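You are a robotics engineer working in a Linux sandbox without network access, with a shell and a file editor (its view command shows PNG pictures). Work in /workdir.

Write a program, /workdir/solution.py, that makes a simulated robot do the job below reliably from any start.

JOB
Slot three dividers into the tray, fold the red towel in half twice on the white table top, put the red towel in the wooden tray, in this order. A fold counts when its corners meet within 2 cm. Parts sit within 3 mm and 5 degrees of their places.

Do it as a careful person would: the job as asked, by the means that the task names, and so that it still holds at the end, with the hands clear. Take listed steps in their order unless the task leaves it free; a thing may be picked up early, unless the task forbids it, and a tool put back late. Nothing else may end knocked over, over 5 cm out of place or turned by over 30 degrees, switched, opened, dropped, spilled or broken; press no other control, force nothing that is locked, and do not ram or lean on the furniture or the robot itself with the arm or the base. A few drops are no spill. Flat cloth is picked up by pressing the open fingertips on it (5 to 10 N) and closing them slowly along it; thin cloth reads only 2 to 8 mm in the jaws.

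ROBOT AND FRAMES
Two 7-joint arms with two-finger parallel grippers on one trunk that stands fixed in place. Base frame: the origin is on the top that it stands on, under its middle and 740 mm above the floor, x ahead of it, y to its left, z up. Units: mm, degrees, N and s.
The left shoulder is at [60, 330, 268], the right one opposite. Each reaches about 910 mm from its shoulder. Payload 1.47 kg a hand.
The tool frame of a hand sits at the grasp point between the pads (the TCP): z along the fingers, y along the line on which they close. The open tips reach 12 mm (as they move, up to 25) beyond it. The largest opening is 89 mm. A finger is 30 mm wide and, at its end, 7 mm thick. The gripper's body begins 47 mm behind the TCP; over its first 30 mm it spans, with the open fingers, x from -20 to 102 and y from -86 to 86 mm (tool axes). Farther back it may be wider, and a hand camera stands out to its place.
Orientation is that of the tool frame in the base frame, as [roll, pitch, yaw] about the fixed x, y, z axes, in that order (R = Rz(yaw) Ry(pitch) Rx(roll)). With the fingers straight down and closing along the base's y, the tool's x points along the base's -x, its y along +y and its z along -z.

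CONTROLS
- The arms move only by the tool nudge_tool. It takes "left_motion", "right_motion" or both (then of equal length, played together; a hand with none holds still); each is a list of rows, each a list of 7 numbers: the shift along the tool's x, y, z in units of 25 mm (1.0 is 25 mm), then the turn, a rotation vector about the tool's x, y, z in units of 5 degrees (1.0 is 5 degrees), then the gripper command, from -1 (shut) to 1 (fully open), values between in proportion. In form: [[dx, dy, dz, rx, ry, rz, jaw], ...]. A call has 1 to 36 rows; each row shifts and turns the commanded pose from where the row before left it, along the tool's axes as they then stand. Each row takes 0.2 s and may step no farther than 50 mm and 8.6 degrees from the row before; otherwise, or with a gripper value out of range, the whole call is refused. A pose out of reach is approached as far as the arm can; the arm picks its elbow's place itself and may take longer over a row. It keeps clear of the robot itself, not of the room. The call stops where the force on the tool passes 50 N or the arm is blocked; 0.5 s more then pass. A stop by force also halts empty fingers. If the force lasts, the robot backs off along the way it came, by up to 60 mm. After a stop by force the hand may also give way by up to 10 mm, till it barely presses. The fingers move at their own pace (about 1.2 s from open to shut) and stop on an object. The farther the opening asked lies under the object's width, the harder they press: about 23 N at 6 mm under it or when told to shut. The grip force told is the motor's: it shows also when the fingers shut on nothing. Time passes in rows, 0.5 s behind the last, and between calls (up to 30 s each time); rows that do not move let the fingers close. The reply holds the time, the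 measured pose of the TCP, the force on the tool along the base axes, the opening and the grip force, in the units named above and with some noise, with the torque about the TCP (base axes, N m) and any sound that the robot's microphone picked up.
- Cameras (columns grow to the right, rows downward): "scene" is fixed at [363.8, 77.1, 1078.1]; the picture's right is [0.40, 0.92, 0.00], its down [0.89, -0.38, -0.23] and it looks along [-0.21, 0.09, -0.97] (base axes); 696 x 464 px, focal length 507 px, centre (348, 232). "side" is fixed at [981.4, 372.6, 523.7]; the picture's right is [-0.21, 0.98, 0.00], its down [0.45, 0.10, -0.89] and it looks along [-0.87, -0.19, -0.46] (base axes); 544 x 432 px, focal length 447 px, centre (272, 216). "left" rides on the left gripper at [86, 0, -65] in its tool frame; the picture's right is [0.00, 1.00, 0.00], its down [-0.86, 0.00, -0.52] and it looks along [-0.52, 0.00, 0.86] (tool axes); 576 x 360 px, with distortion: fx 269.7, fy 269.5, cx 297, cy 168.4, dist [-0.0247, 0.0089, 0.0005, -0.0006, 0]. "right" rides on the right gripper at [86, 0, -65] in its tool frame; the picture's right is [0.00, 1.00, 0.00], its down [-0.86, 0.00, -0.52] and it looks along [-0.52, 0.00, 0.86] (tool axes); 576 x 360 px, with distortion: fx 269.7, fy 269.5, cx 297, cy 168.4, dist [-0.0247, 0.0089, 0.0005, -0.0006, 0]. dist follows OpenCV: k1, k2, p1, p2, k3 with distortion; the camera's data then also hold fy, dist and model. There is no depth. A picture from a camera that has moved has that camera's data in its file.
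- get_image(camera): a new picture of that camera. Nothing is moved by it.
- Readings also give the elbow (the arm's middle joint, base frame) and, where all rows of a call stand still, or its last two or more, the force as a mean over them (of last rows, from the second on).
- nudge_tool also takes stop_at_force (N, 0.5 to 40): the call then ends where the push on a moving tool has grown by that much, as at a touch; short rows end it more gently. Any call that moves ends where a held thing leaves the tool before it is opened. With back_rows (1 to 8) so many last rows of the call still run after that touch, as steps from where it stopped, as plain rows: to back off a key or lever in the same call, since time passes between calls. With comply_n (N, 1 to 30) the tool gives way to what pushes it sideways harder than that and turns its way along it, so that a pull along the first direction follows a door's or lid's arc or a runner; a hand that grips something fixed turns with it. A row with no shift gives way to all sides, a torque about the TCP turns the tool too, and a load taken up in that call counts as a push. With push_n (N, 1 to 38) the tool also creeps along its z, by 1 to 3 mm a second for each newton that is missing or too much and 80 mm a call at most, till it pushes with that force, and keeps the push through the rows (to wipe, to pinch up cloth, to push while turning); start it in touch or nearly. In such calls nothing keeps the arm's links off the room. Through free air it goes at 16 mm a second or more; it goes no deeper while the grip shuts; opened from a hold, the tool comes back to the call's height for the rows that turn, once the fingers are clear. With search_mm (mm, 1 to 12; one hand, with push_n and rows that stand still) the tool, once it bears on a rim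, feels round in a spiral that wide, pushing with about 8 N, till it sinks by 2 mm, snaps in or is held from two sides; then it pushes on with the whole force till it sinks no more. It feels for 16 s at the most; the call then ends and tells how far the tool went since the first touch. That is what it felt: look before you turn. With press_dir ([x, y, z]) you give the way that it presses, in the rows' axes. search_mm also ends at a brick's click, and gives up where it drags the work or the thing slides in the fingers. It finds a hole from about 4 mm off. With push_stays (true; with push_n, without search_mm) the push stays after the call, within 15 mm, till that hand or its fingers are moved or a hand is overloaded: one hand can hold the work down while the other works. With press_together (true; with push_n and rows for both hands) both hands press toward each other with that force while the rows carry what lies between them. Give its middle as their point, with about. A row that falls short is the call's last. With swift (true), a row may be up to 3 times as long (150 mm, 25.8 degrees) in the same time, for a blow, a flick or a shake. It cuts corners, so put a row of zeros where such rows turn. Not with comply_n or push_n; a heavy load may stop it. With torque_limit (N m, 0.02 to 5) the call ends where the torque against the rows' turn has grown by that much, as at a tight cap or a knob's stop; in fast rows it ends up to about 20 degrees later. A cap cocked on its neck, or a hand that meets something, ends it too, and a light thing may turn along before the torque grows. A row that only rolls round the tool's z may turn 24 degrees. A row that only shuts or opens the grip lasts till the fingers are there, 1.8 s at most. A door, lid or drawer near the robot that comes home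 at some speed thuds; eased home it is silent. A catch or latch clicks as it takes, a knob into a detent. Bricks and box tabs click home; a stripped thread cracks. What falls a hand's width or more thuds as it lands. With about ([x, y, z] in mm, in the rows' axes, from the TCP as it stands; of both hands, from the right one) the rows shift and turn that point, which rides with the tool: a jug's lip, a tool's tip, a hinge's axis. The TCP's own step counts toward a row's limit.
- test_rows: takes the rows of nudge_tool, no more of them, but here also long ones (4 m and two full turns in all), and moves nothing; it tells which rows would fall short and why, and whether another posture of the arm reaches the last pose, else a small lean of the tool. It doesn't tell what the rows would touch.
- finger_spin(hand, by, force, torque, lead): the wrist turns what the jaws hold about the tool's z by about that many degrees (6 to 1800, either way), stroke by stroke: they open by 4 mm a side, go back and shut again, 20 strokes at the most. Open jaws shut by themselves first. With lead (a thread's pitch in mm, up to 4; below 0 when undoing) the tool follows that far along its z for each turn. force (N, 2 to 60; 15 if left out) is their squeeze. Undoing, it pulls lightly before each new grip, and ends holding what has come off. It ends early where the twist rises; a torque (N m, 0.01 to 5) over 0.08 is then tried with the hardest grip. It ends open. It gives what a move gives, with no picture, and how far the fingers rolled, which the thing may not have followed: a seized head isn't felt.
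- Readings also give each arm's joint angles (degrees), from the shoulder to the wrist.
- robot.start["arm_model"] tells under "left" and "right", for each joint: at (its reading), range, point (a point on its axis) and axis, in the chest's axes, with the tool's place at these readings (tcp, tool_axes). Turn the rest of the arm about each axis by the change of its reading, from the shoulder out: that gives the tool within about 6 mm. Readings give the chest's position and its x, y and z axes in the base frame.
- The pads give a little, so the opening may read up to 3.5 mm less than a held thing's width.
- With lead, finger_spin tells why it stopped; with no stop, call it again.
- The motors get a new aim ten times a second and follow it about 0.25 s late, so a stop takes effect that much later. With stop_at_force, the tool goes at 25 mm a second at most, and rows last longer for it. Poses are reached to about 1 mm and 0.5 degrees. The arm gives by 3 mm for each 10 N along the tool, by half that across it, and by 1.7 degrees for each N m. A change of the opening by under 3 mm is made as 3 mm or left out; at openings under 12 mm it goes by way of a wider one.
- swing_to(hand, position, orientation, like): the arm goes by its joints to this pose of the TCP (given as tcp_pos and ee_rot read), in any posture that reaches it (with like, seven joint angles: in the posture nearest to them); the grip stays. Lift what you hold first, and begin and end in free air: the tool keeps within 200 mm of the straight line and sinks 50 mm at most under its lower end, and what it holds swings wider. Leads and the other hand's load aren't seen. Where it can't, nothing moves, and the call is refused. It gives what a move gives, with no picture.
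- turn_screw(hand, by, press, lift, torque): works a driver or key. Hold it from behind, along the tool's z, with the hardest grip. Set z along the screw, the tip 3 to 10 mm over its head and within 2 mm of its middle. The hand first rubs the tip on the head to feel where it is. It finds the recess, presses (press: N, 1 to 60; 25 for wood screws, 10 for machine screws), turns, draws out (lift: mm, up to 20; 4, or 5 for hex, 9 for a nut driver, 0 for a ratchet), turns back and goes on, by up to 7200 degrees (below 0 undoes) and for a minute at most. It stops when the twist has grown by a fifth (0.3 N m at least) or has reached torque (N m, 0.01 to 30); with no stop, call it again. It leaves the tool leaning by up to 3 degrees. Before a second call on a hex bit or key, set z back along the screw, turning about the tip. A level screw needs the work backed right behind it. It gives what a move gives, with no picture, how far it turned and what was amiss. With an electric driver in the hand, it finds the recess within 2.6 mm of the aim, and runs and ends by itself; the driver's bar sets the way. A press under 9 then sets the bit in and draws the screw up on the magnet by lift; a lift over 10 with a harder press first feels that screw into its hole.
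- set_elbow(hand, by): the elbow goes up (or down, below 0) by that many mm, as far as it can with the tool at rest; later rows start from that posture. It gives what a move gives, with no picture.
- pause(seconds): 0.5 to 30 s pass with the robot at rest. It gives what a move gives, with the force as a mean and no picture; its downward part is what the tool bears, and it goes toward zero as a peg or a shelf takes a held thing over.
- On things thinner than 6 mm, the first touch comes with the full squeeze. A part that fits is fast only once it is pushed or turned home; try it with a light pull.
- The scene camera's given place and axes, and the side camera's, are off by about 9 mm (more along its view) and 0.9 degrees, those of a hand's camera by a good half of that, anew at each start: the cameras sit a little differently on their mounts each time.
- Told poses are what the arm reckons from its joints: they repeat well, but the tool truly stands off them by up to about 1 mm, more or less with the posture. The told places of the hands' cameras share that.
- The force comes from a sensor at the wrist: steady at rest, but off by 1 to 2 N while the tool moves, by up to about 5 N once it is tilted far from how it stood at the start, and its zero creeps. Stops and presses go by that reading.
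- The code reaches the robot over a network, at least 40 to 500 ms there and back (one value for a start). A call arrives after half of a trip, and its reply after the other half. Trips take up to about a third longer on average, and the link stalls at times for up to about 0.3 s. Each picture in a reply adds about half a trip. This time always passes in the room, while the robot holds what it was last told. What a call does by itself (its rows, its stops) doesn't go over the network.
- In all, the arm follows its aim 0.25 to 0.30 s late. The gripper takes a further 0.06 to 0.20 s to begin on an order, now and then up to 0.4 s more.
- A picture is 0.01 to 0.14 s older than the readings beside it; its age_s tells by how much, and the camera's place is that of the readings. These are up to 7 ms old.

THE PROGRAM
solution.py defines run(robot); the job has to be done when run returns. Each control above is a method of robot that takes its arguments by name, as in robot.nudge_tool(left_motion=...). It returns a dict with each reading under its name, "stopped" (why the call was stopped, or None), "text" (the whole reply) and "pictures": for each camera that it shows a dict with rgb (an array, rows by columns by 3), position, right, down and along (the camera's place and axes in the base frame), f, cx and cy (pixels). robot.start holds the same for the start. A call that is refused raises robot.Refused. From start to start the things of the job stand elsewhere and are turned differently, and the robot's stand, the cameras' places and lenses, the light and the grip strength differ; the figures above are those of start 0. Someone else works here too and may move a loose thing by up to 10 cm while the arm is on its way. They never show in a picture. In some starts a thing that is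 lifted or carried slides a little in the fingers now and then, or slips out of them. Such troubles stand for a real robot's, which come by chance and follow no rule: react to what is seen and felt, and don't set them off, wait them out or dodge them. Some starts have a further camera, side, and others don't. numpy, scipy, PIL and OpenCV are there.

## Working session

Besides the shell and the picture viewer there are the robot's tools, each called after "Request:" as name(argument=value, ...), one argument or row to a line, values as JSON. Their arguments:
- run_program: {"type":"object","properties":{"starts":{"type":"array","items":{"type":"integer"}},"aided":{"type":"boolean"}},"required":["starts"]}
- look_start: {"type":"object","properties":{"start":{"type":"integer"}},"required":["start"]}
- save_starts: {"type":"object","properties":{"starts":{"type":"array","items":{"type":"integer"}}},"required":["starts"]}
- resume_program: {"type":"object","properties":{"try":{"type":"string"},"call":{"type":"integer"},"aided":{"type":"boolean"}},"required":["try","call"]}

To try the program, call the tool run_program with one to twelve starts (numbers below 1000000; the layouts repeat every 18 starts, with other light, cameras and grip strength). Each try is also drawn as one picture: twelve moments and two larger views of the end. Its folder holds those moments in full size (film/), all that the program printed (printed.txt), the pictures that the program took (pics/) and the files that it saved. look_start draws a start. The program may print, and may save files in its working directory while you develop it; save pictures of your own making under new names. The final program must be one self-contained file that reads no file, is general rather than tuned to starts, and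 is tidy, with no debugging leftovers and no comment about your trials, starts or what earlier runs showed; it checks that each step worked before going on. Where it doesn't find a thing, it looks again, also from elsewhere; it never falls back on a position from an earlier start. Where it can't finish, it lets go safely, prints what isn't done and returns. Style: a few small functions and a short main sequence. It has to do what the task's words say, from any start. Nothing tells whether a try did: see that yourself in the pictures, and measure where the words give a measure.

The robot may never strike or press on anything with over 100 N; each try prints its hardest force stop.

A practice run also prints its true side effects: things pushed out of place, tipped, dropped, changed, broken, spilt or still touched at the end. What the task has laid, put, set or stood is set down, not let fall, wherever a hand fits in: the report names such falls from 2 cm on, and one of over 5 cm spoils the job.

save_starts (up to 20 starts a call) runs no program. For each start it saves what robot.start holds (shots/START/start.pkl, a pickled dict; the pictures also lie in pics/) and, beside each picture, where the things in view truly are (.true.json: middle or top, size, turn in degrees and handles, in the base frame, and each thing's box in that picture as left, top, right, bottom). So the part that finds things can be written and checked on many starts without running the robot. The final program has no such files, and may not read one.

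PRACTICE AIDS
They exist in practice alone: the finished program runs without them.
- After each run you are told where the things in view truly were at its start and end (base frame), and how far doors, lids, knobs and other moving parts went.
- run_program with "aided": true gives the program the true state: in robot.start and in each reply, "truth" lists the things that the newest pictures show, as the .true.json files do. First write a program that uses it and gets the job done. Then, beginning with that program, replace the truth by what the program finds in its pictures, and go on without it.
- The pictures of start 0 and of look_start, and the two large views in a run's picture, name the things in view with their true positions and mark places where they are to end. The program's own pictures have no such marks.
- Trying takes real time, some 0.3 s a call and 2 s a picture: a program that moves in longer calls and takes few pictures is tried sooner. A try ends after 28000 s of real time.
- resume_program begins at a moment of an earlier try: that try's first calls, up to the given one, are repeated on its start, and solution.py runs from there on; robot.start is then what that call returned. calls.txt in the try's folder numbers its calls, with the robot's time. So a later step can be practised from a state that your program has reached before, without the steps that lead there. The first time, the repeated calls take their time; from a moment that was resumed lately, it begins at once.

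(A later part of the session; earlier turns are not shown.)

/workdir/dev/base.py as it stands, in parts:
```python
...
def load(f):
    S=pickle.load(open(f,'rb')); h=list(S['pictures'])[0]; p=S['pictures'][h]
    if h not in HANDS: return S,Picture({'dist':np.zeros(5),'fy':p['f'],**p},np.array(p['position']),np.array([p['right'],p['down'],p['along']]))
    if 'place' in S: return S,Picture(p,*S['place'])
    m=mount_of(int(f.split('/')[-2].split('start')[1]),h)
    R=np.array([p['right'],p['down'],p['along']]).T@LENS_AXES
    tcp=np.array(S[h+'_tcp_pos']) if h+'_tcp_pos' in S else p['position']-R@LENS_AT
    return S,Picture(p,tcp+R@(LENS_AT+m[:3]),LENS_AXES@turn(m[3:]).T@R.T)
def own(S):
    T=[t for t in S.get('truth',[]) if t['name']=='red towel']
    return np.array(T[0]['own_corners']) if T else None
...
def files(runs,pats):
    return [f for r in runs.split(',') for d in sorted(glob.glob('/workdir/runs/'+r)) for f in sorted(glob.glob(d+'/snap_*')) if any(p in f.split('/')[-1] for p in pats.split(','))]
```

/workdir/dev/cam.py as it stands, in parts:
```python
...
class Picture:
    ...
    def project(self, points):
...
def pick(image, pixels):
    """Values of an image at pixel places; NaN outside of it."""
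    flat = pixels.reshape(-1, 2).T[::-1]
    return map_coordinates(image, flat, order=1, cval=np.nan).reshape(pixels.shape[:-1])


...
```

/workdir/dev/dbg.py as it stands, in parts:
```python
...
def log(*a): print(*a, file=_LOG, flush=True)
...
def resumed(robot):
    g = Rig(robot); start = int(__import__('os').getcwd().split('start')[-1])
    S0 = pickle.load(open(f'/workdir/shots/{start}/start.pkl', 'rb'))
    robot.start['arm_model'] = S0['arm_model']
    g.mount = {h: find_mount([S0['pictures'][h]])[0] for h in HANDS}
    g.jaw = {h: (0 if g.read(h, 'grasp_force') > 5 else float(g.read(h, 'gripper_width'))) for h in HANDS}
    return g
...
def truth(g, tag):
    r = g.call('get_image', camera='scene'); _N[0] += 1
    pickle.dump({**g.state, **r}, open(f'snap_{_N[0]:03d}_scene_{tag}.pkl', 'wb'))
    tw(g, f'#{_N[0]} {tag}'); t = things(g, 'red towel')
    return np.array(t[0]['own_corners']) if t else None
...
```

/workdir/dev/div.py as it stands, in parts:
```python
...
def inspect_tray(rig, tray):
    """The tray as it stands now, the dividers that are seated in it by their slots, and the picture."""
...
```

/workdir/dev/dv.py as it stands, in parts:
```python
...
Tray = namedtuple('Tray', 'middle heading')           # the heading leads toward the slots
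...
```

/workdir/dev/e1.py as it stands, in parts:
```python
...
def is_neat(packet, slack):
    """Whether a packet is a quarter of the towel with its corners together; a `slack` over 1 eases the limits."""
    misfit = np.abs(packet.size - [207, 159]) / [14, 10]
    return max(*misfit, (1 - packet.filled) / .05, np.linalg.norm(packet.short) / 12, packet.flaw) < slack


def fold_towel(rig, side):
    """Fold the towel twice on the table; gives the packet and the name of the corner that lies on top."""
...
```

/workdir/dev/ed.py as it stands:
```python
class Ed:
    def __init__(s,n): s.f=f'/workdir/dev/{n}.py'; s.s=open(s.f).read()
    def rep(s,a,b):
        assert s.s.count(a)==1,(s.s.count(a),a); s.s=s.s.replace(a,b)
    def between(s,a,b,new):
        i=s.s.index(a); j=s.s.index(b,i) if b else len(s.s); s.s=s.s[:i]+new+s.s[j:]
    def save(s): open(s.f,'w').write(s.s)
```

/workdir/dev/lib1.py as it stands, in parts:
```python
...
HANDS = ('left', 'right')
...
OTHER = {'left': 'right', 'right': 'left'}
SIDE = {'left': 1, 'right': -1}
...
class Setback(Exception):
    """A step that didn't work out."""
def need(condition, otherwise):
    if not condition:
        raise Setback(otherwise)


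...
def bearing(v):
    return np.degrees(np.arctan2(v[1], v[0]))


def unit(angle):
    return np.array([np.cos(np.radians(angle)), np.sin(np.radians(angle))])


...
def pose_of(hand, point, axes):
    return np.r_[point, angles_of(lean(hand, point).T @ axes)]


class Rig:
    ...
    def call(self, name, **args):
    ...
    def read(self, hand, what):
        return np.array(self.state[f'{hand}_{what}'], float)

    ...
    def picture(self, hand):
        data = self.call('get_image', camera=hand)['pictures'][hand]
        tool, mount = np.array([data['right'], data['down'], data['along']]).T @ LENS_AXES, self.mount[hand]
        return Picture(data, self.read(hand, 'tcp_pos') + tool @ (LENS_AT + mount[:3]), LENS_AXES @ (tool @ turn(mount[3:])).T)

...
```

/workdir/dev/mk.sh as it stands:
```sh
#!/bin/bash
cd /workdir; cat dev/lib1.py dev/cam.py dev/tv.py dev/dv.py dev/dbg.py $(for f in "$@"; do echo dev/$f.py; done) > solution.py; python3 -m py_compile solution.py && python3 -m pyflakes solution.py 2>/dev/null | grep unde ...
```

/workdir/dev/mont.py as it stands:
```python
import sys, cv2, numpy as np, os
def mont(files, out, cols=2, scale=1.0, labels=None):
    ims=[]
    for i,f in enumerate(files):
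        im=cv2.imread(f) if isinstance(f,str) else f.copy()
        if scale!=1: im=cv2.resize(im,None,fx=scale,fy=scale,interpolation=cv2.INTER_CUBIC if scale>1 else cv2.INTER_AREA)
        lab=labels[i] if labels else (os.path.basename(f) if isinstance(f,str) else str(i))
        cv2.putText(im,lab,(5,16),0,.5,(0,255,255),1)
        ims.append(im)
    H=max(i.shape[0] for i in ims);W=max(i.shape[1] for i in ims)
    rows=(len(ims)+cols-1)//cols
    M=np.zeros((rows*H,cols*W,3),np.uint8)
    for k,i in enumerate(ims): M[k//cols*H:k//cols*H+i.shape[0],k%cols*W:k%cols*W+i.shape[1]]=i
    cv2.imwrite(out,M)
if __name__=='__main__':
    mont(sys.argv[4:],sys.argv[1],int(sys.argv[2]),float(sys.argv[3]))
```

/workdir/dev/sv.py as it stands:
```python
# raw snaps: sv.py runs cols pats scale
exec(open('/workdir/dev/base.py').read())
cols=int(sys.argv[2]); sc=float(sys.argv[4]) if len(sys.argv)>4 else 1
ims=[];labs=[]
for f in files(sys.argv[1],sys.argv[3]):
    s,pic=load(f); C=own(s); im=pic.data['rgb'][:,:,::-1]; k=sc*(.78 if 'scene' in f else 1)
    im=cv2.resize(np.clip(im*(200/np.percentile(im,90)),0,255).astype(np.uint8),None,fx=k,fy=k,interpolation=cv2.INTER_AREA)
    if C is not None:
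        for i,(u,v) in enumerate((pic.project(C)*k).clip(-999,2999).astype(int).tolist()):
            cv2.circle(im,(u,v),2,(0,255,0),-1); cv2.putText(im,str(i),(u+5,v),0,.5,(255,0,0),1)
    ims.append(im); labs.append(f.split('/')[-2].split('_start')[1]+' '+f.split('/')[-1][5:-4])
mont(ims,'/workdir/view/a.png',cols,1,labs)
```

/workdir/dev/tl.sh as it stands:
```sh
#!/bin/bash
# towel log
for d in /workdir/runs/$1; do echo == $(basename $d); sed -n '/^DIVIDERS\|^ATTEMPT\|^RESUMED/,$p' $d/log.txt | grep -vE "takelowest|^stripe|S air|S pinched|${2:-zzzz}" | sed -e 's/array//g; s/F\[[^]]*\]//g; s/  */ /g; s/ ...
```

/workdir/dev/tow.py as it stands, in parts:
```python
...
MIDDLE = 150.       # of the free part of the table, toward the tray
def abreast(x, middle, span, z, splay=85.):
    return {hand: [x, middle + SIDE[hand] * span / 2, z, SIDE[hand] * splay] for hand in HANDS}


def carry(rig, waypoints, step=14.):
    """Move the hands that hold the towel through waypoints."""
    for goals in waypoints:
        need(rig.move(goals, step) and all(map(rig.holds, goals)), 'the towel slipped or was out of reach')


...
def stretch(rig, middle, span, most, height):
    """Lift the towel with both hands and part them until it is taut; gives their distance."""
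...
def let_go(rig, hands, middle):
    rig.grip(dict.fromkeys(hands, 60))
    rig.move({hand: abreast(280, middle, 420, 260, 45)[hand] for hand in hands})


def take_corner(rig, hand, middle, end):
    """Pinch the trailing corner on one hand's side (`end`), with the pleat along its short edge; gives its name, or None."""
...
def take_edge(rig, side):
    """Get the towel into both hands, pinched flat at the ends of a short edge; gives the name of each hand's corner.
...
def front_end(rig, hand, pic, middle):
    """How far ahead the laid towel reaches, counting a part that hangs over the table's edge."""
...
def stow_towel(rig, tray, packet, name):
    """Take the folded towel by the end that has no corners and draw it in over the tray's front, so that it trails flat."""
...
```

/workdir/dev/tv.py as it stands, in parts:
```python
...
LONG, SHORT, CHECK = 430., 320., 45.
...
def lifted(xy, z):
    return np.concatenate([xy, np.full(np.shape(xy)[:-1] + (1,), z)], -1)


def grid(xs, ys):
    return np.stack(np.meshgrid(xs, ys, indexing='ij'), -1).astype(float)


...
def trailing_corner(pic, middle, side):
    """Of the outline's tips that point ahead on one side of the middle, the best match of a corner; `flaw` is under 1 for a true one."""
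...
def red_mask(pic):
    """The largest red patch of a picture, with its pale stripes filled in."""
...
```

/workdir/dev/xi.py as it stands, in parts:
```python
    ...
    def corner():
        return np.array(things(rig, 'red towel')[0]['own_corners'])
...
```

View /workdir/view/a.png

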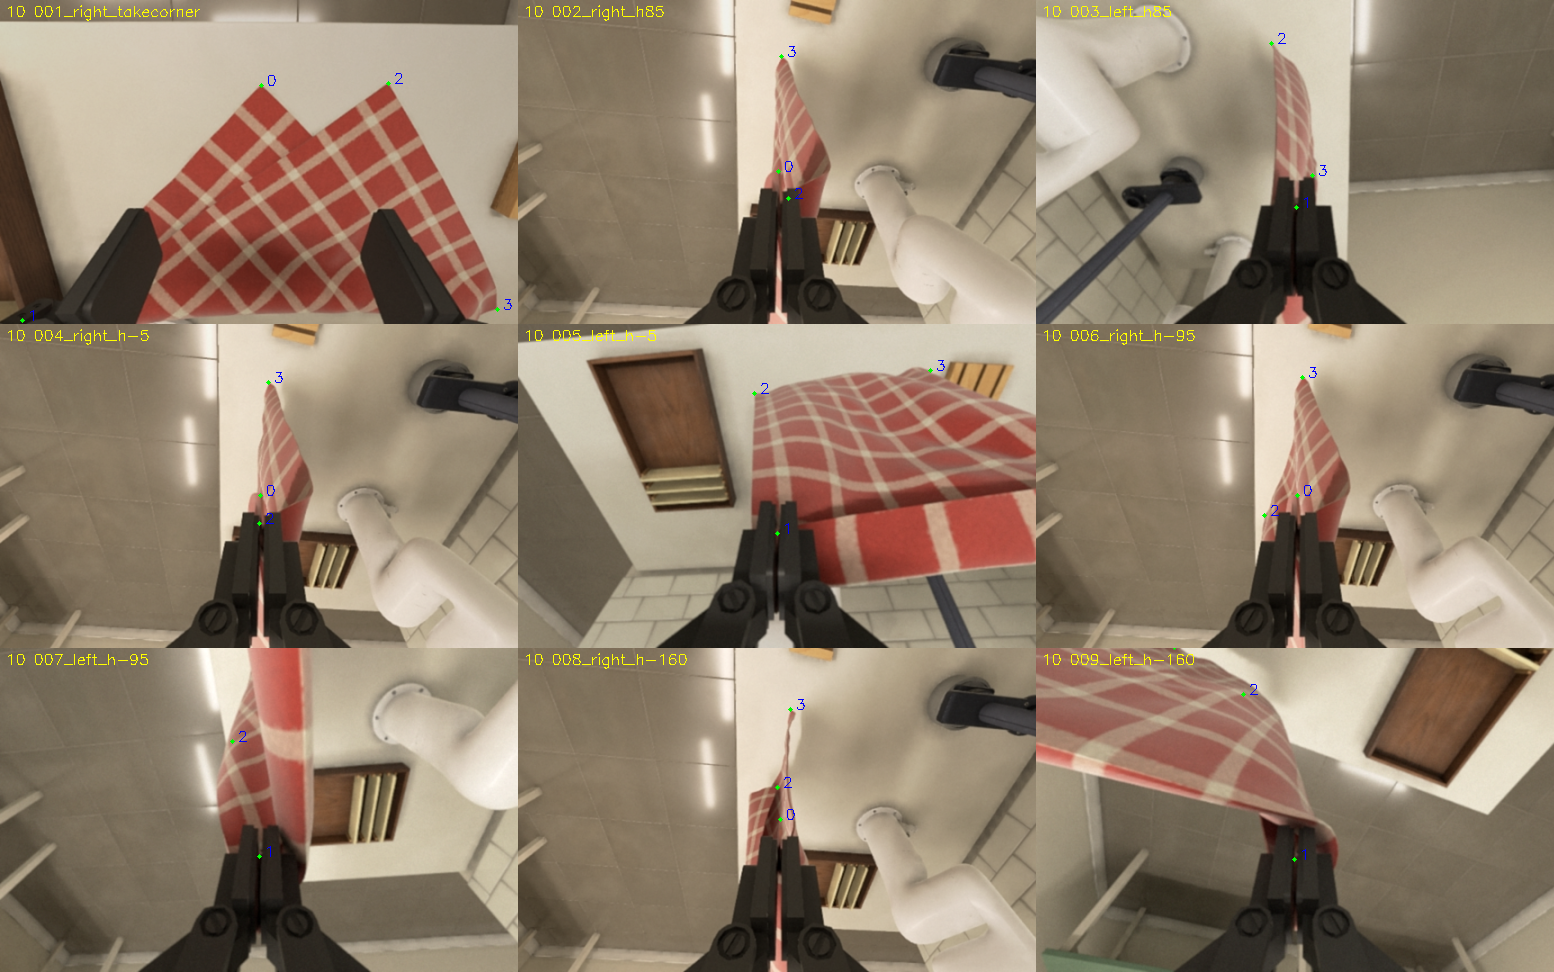

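```bash
cd /workdir/dev; cp tow.py tow7.py; cat > e2.py <<'E'
from ed import Ed
e=Ed('tv')
e.rep('def stripe_place(','''def hem_corner(pic, pose, side):
    """Where the towel's lower corner hangs on one side, as seen by the hand at `pose` that holds the corner above it."""
    s = np.arange(-150, 151, 2)
    xy = pose[:2] + grid(s, s)
    xy = xy[pick(np.float32(red_mask(pic)), pic.project(lifted(xy, pose[2] - 400))) > .5]
    need(len(xy), 'the towel did not hang open')
    return xy[np.argmax(xy @ (unit(pose[3]) + [0, 1.2 * side]))]


def stripe_place(''')
e.save()
E
python e2.py; cat > t24.py <<'E'
exec(open('/workdir/dev/base.py').read())
for f in files('105*','_h'):
    S,pic=load(f); h=list(S['pictures'])[0]; C=own(S)
    pose=pose_of(h,np.array(S[h+'_tcp_pos']),Rotation.from_euler('xyz',S[h+'_ee_rot'],degrees=True).as_matrix())
    print(f[-22:],pose,hem_corner(pic,pose,SIDE[h]),C[2 if h=='left' else 3])
for f in files('084*,09[34]*','freecorner'):
    S,pic=load(f); h=list(S['pictures'])[0]; C=own(S); t=time.time()
    c=trailing_corner(pic,140*(-1 if '084' in f else 1),SIDE[h]); print(f[14:24],h,c, [ (i,C[i].tolist()) for i in range(4) if C[i,2]<10], round(time.time()-t,2))
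E
python t24.py
```

```text
snap_002_right_h85.pkl [349.6  10.7 479.4 -85.   -0.3  -0. ] [351.6   8.7] [353.  10.  70.]Traceback (most recent call last):
  File "/workdir/dev/t24.py", line 5, in <module>
    print(f[-22:],pose,hem_corner(pic,pose,SIDE[h]),C[2 if h=='left' else 3])
                       ~~~~~~~~~~^^^^^^^^^^^^^^^^^^
  File "<string>", line 484, in hem_corner
  File "<string>", line 24, in need
Setback: the towel did not hang open
```

```bash
cd /workdir/dev; python - <<'E'
from ed import Ed
e=Ed('tv')
e.rep('def red_mask(pic):\n    """The largest red patch of a picture, with its pale stripes filled in."""','def red_mask(pic, least=.45):\n    """The largest red patch of a picture, with its pale stripes filled in; `least` is the redness that counts toward its size."""')
e.rep('labels[red > .45]','labels[red > least]')
e.rep('np.float32(red_mask(pic)), pic.project(lifted(xy, pose','np.float32(red_mask(pic, .15)), pic.project(lifted(xy, pose')
e.save()
E
python t24.py
```

```text
snap_002_right_h85.pkl [349.6  10.7 479.4 -85.   -0.3  -0. ] [351.6   8.7] [353.  10.  70.]
/snap_003_left_h85.pkl [350.5 290.  479.1  84.9  -0.5   0.1] [304.5 298. ] [301. 316.  99.]
snap_004_right_h-5.pkl [349.7  15.7 480.1 -84.9  -0.3   0.3] [341.7  15.7] [345.  17.  70.]
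/snap_005_left_h-5.pkl [349.8 284.1 479.6  -4.8  -0.2   0. ] [325.8 338.1] [333. 338.  93.]
nap_006_right_h-95.pkl [349.2  27.  480.8 -84.6  -0.3   0.2] [347.2  19. ] [348.  19.  73.]
snap_007_left_h-95.pkl [350.3 272.3 480.2 -95.3  -0.1  -0.2] [272.3 422.3] [415. 329.  97.]
ap_008_right_h-160.pkl [348.7  27.3 480.4 -84.9  -0.6   0.1] [344.7 161.3] [335.  38.  58.]
nap_009_left_h-160.pkl [ 349.3  273.2  480.8 -160.     0.1    0.3] [373.3 221.2] [365. 171.  99.]
084_start1 left Corner(point=array([380. , -90.5]), inward=np.float64(178.65341727337955), name=1, flaw=np.float32(1.7642425), gap=np.float64(5.560136122772748)) [(1, [380.0, -95.0, 4.0]), (3, [358.0, -221.0, 1.0])] 0.23
084_start1 right Corner(point=array([ 357.1, -224. ]), inward=np.float64(176.39707316282806), name=3, flaw=np.float32(1.5542965), gap=np.float64(7.155910213037729)) [(1, [380.0, -95.0, 4.0]), (3, [358.0, -221.0, 1.0])] 0.15
093_start0 left Corner(point=array([396.4, 201.6]), inward=np.float64(-177.71246661230333), name=3, flaw=np.float32(0.7739653), gap=np.float64(3.7438066537770203)) [(1, [347.0, 57.0, 1.0]), (3, [399.0, 198.0, 4.0])] 0.14
093_start0 right Corner(point=array([368.1,  32.5]), inward=np.float64(175.3431359300978), name=2, flaw=np.float32(2.6811717), gap=np.float64(33.54809066575968)) [(1, [347.0, 57.0, 1.0]), (3, [399.0, 198.0, 4.0])] 0.14
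093_start0 left Corner(point=array([388. , 192.6]), inward=np.float64(177.6773799915348), name=3, flaw=np.float32(1.1810538), gap=np.float64(18.11570674922562)) [(0, [409.0, 86.0, 1.0]), (2, [385.0, 196.0, 1.0])] 0.14
093_start0 right Corner(point=array([406.7,  85.9]), inward=np.float64(-178.39363770198315), name=0, flaw=np.float32(0.937256), gap=np.float64(5.78335150910131)) [(0, [409.0, 86.0, 1.0]), (2, [385.0, 196.0, 1.0])] 0.14
094_start1 left Corner(point=array([395.8, 202. ]), inward=np.float64(-179.05439032670836), name=0, flaw=np.float32(0.7295811), gap=np.float64(5.297636890691264)) [(0, [399.0, 199.0, 1.0]), (2, [410.0, 83.0, 1.0])] 0.14
094_start1 right Corner(point=array([407.6, 106.3]), inward=np.float64(-159.88357950662154), name=2, flaw=np.float32(2.3253214), gap=np.float64(21.853159282710646)) [(0, [399.0, 199.0, 1.0]), (2, [410.0, 83.0, 1.0])] 0.14
094_start1 left Corner(point=array([351.1, 198.8]), inward=np.float64(-177.54650781613088), name=3, flaw=np.float32(2.3422694), gap=np.float64(35.70739945879113)) [(1, [328.0, 216.0, 1.0]), (3, [404.0, 60.0, 1.0])] 0.2
094_start1 right Corner(point=array([401.4,  58.6]), inward=np.float64(172.11785992637596), name=3, flaw=np.float32(0.7537947), gap=np.float64(4.426582308985687)) [(1, [328.0, 216.0, 1.0]), (3, [404.0, 60.0, 1.0])] 0.14
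```

```bash
cd /workdir/dev; cat > e3.py <<'E'
from ed import Ed
e=Ed('tow')
e.rep('''    return {hand: [x, middle + SIDE[hand] * span / 2, z, SIDE[hand] * splay] for hand in HANDS}
''','''    """Poses of both hands side by side, their camera sides turned outward by `splay` (one angle, or one for each)."""
    return {hand: [x, middle + SIDE[hand] * span / 2, z, SIDE[hand] * angle] for hand, angle in zip(HANDS, splay * np.ones(2))}
''')
e.rep("def stretch(rig, middle, span, most, height):","def stretch(rig, middle, span, most, height, splay=85.):")
e.rep("    carry(rig, [abreast(350, middle, span, height)], 25)\n    slack","    carry(rig, [abreast(350, middle, span, height, splay)], 25)\n    slack")
e.rep("        carry(rig, [abreast(350, middle, span, height)])\n","        carry(rig, [abreast(350, middle, span, height, splay)])\n")
e.rep('''gives their distance and the passes."""
    axis, misses, passes = np.array([310, 70 * side]), 0, 0''','''gives their distance."""
    axis, misses = np.array([310, 70 * side]), 0''')
e.rep("return length - 12, passes","return length - 12")
e.rep("            passes += 1\n","")
e.between('def take_edge(','def front_end(','''def take_edge(rig, side):
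    """Get the ends of a short edge into the hands; gives the name of each hand's corner and the hand whose tip was taken in the air.

    Drawn onto the table by a diagonal, the towel trails its other two corners flat. The far hand is to hold an even corner:
    those stick out a little and stay flat, as the second fold needs it.
    """
    (near, far), middle = HANDS[::side], 140 * side
    for _ in range(5):
        take_up(rig, side)
        span = take_diagonal(rig, side)
        carry(rig, [abreast(350, middle, span - 34, 400)], 25)
        carry(rig, [abreast(x, middle, span, z) for x, z in ((545, 305), (300, 172), (260, 130))], 18)
        seen = min((trailing_corner(rig.picture(hand), middle, SIDE[hand]) for hand in HANDS), key=lambda corner: corner.flaw)
        log('prelook', seen) #D
        keeper, taker = (far, near) if seen.name % 2 else (near, far)
        carry(rig, [abreast(195, middle, span, 75)], 18)
        let_go(rig, [taker], middle)
        name = take_corner(rig, taker, middle, keeper)
        if name is not None and name % 2 == (taker == near):
            return {taker: name, keeper: name ^ 1}, keeper
        let_go(rig, [keeper], middle)
        if name is None:
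            take_corner(rig, taker, middle, taker)
    raise Setback('a short edge was not caught')


def lay_out(rig, middle, keeper):
    """Lay the towel, held by a short edge, flat on the table; a twist at the keeper's tip is first wound out by its wrist."""
    twisted, outward = np.array(HANDS) == keeper, SIDE[keeper]
    carry(rig, [abreast(350, middle, 200, 200, 70)], 25)
    span = stretch(rig, middle, 234, 318, 480, np.where(twisted, 0, 85))
    need(span < 312, 'a long edge was taken for a short one')
    x, y = hem_corner(rig.picture(keeper), rig.pose(keeper), outward) - rig.pose(OTHER[keeper])[:2]
    splay = np.where(twisted, np.clip(bearing([y * outward - 190, x]) / .3, -130, 110), 85)
    log('hem', x, y, splay) #D
    span = stretch(rig, middle, span - 36, 318, 480, splay)
    carry(rig, [abreast(550, middle, span, 462, splay)], 20)
    rig.call('pause', seconds=1.5)
    truth(rig, 'curtain') #D
    carry(rig, [abreast(x, middle, span, z, splay) for x, z in ((545, 420), (190, 70))], 28)
    let_go(rig, HANDS, middle)


''')
e.rep("abs(width - SHORT) < 28 and","-45 < width - SHORT < 28 and")
e.rep("    names = take_edge(rig, side)\n","    names, keeper = take_edge(rig, side)\n")
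e.rep("lay_out(rig, MIDDLE * side)","lay_out(rig, MIDDLE * side, keeper)")
e.save()
E
python e3.py; cat > x27.py <<'E'
_take_up, _take_diagonal, _first = take_up, take_diagonal, [1]
def take_up(rig, side):
    if not _first: _take_up(rig, side)
def take_diagonal(rig, side):
    return _first.pop() * 524 if _first else _take_diagonal(rig, side)
@guarded
def run(robot):
    rig = resumed(robot); side = 1; log('RESUMED')
    try:
        packet = fold_towel(rig, side); log('FOLDED', is_neat(packet[0], 1), _C[0])
        tray = inspect_tray(rig, Tray(np.array([222., 550.]), 180.))[0]
        log('STOWED', is_neat(stow_towel(rig, tray, *packet), 1))
    except Setback as e:
        log('SETBACK', e); truth(rig, 'setback')
E
./mk.sh div tow x27
```

```text
(no output)
```

Request:
resume_program(
  try="094_start10",
  call=132,
  aided=true,
)

```text
start 10: the program ran to its end; ended at 317 s after 44 calls; force stops 0; side effects: none; picture: runs/106_start10/film.png
truly, at the start (base frame, mm): tray divider middle [296.0, -152.0, 30.0], turned 173.0 degrees; tray divider middle [301.0, -112.0, 30.0], turned 173.0 degrees; tray divider middle [306.0, -72.0, 30.0], turned 173.0 degrees; red towel middle [234.0, 74.0, 20.0], its own corners [[328.0, 141.0, 1.0], [240.0, 188.0, 23.0], [83.0, 20.0, 1.0], [293.0, -11.0, 3.0]], 26% lying open; white table top top [100.0, 200.0, 0.0], turned 90.0 degrees; wooden tray top [274.0, 550.0, 6.0], turned 90.0 degrees; wooden tray middle [222.0, 550.0, 20.0], turned 90.0 degrees; slotted block middle [301.0, -112.0, 11.0], turned 173.0 degrees
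truly, at the end (base frame, mm): tray divider middle [145.0, 551.0, 30.0], turned -90.0 degrees; tray divider middle [110.0, 552.0, 30.0], turned -90.0 degrees; tray divider middle [74.0, 551.0, 30.0], turned -90.0 degrees; red towel middle [320.0, 183.0, -6.0], its own corners [[217.0, 28.0, 3.0], [129.0, 284.0, 27.0], [451.0, 214.0, -61.0], [468.0, 49.0, -96.0]], 61% lying open; wooden tray top [275.0, 551.0, 6.0], turned 90.0 degrees; slotted block middle [301.0, -112.0, 11.0], turned 173.0 degrees
```

```bash
cd /workdir/dev; ./tl.sh '106*' 'lowest' 210; python sv.py '106*' 4 'snap' .8
```

```text
== 106_start10
RESUMED
 T #1 <genexpr> c 5 ([[399,197,1],[261,415,121],[412,83,1],[261,-127,129]],0.36,144.0,'spread',542)
 T #2 <genexpr> c 6 ([[399,197,1],[261,415,121],[412,83,1],[261,-127,129]],0.36,144.0,'spread',542)
prelook Corner(point=([407.8,76.6]),inward=173.21,name=2,flaw=0.75,gap=4.47)
 T #3 takecorner c 12 ([[393,200,1],[194,414,65],[402,83,1],[131,-96,1]],0.55,90.0,'spread',517)
corner Corner(point=([391.4,201.7]),inward=-179.78,name=0,flaw=0.93,gap=1.59)
 S closed c 17 | l [195 402 75 85 0 0] w2.0 | r [357 196 27 -45 0 0] w4.8 
names {'right': 0,'left': 1} 18
 S taut 270 c 26 | l [350 285 480 0 0 0] w2.0 | r [350 16 480 -85 0 0] w2.4 
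 T #4 layout c 27 ([[353,-7,451],[362,285,472],[335,167,114],[351,26,73]],0.09,492.0,'spread',475)
hem -50.10 213.10 [-130. 85.]
 S taut 234 c 29 | l [ 350 267 480 -130 0 0] w2.0 | r [350 34 480 -85 -1 0] w2.4 
 T #5 curtain c 32 ([[560,17,432],[543,256,454],[463,294,82],[556,23,62]],0.1,470.0,'spread',456)
 T #6 firstfold c 41 ([[217,28,3],[129,284,27],[451,214,-61],[468,49,-96]],0.61,31.0,'spread',430)
front 456.00 -0.44
 T #7 frontend c 43 ([[217,28,3],[129,284,27],[451,214,-61],[468,49,-96]],0.61,31.0,'spread',430)
seeming 70.98
ends {'left': ([323. ,257.7]),'right': ([341.2,58.9])} 5.24 244.60
SETBACK the towel did not lie flat
 T #8 setback c 44 ([[217,28,3],[129,284,27],[451,214,-61],[468,49,-96]],0.61,31.0,'spread',430)
```

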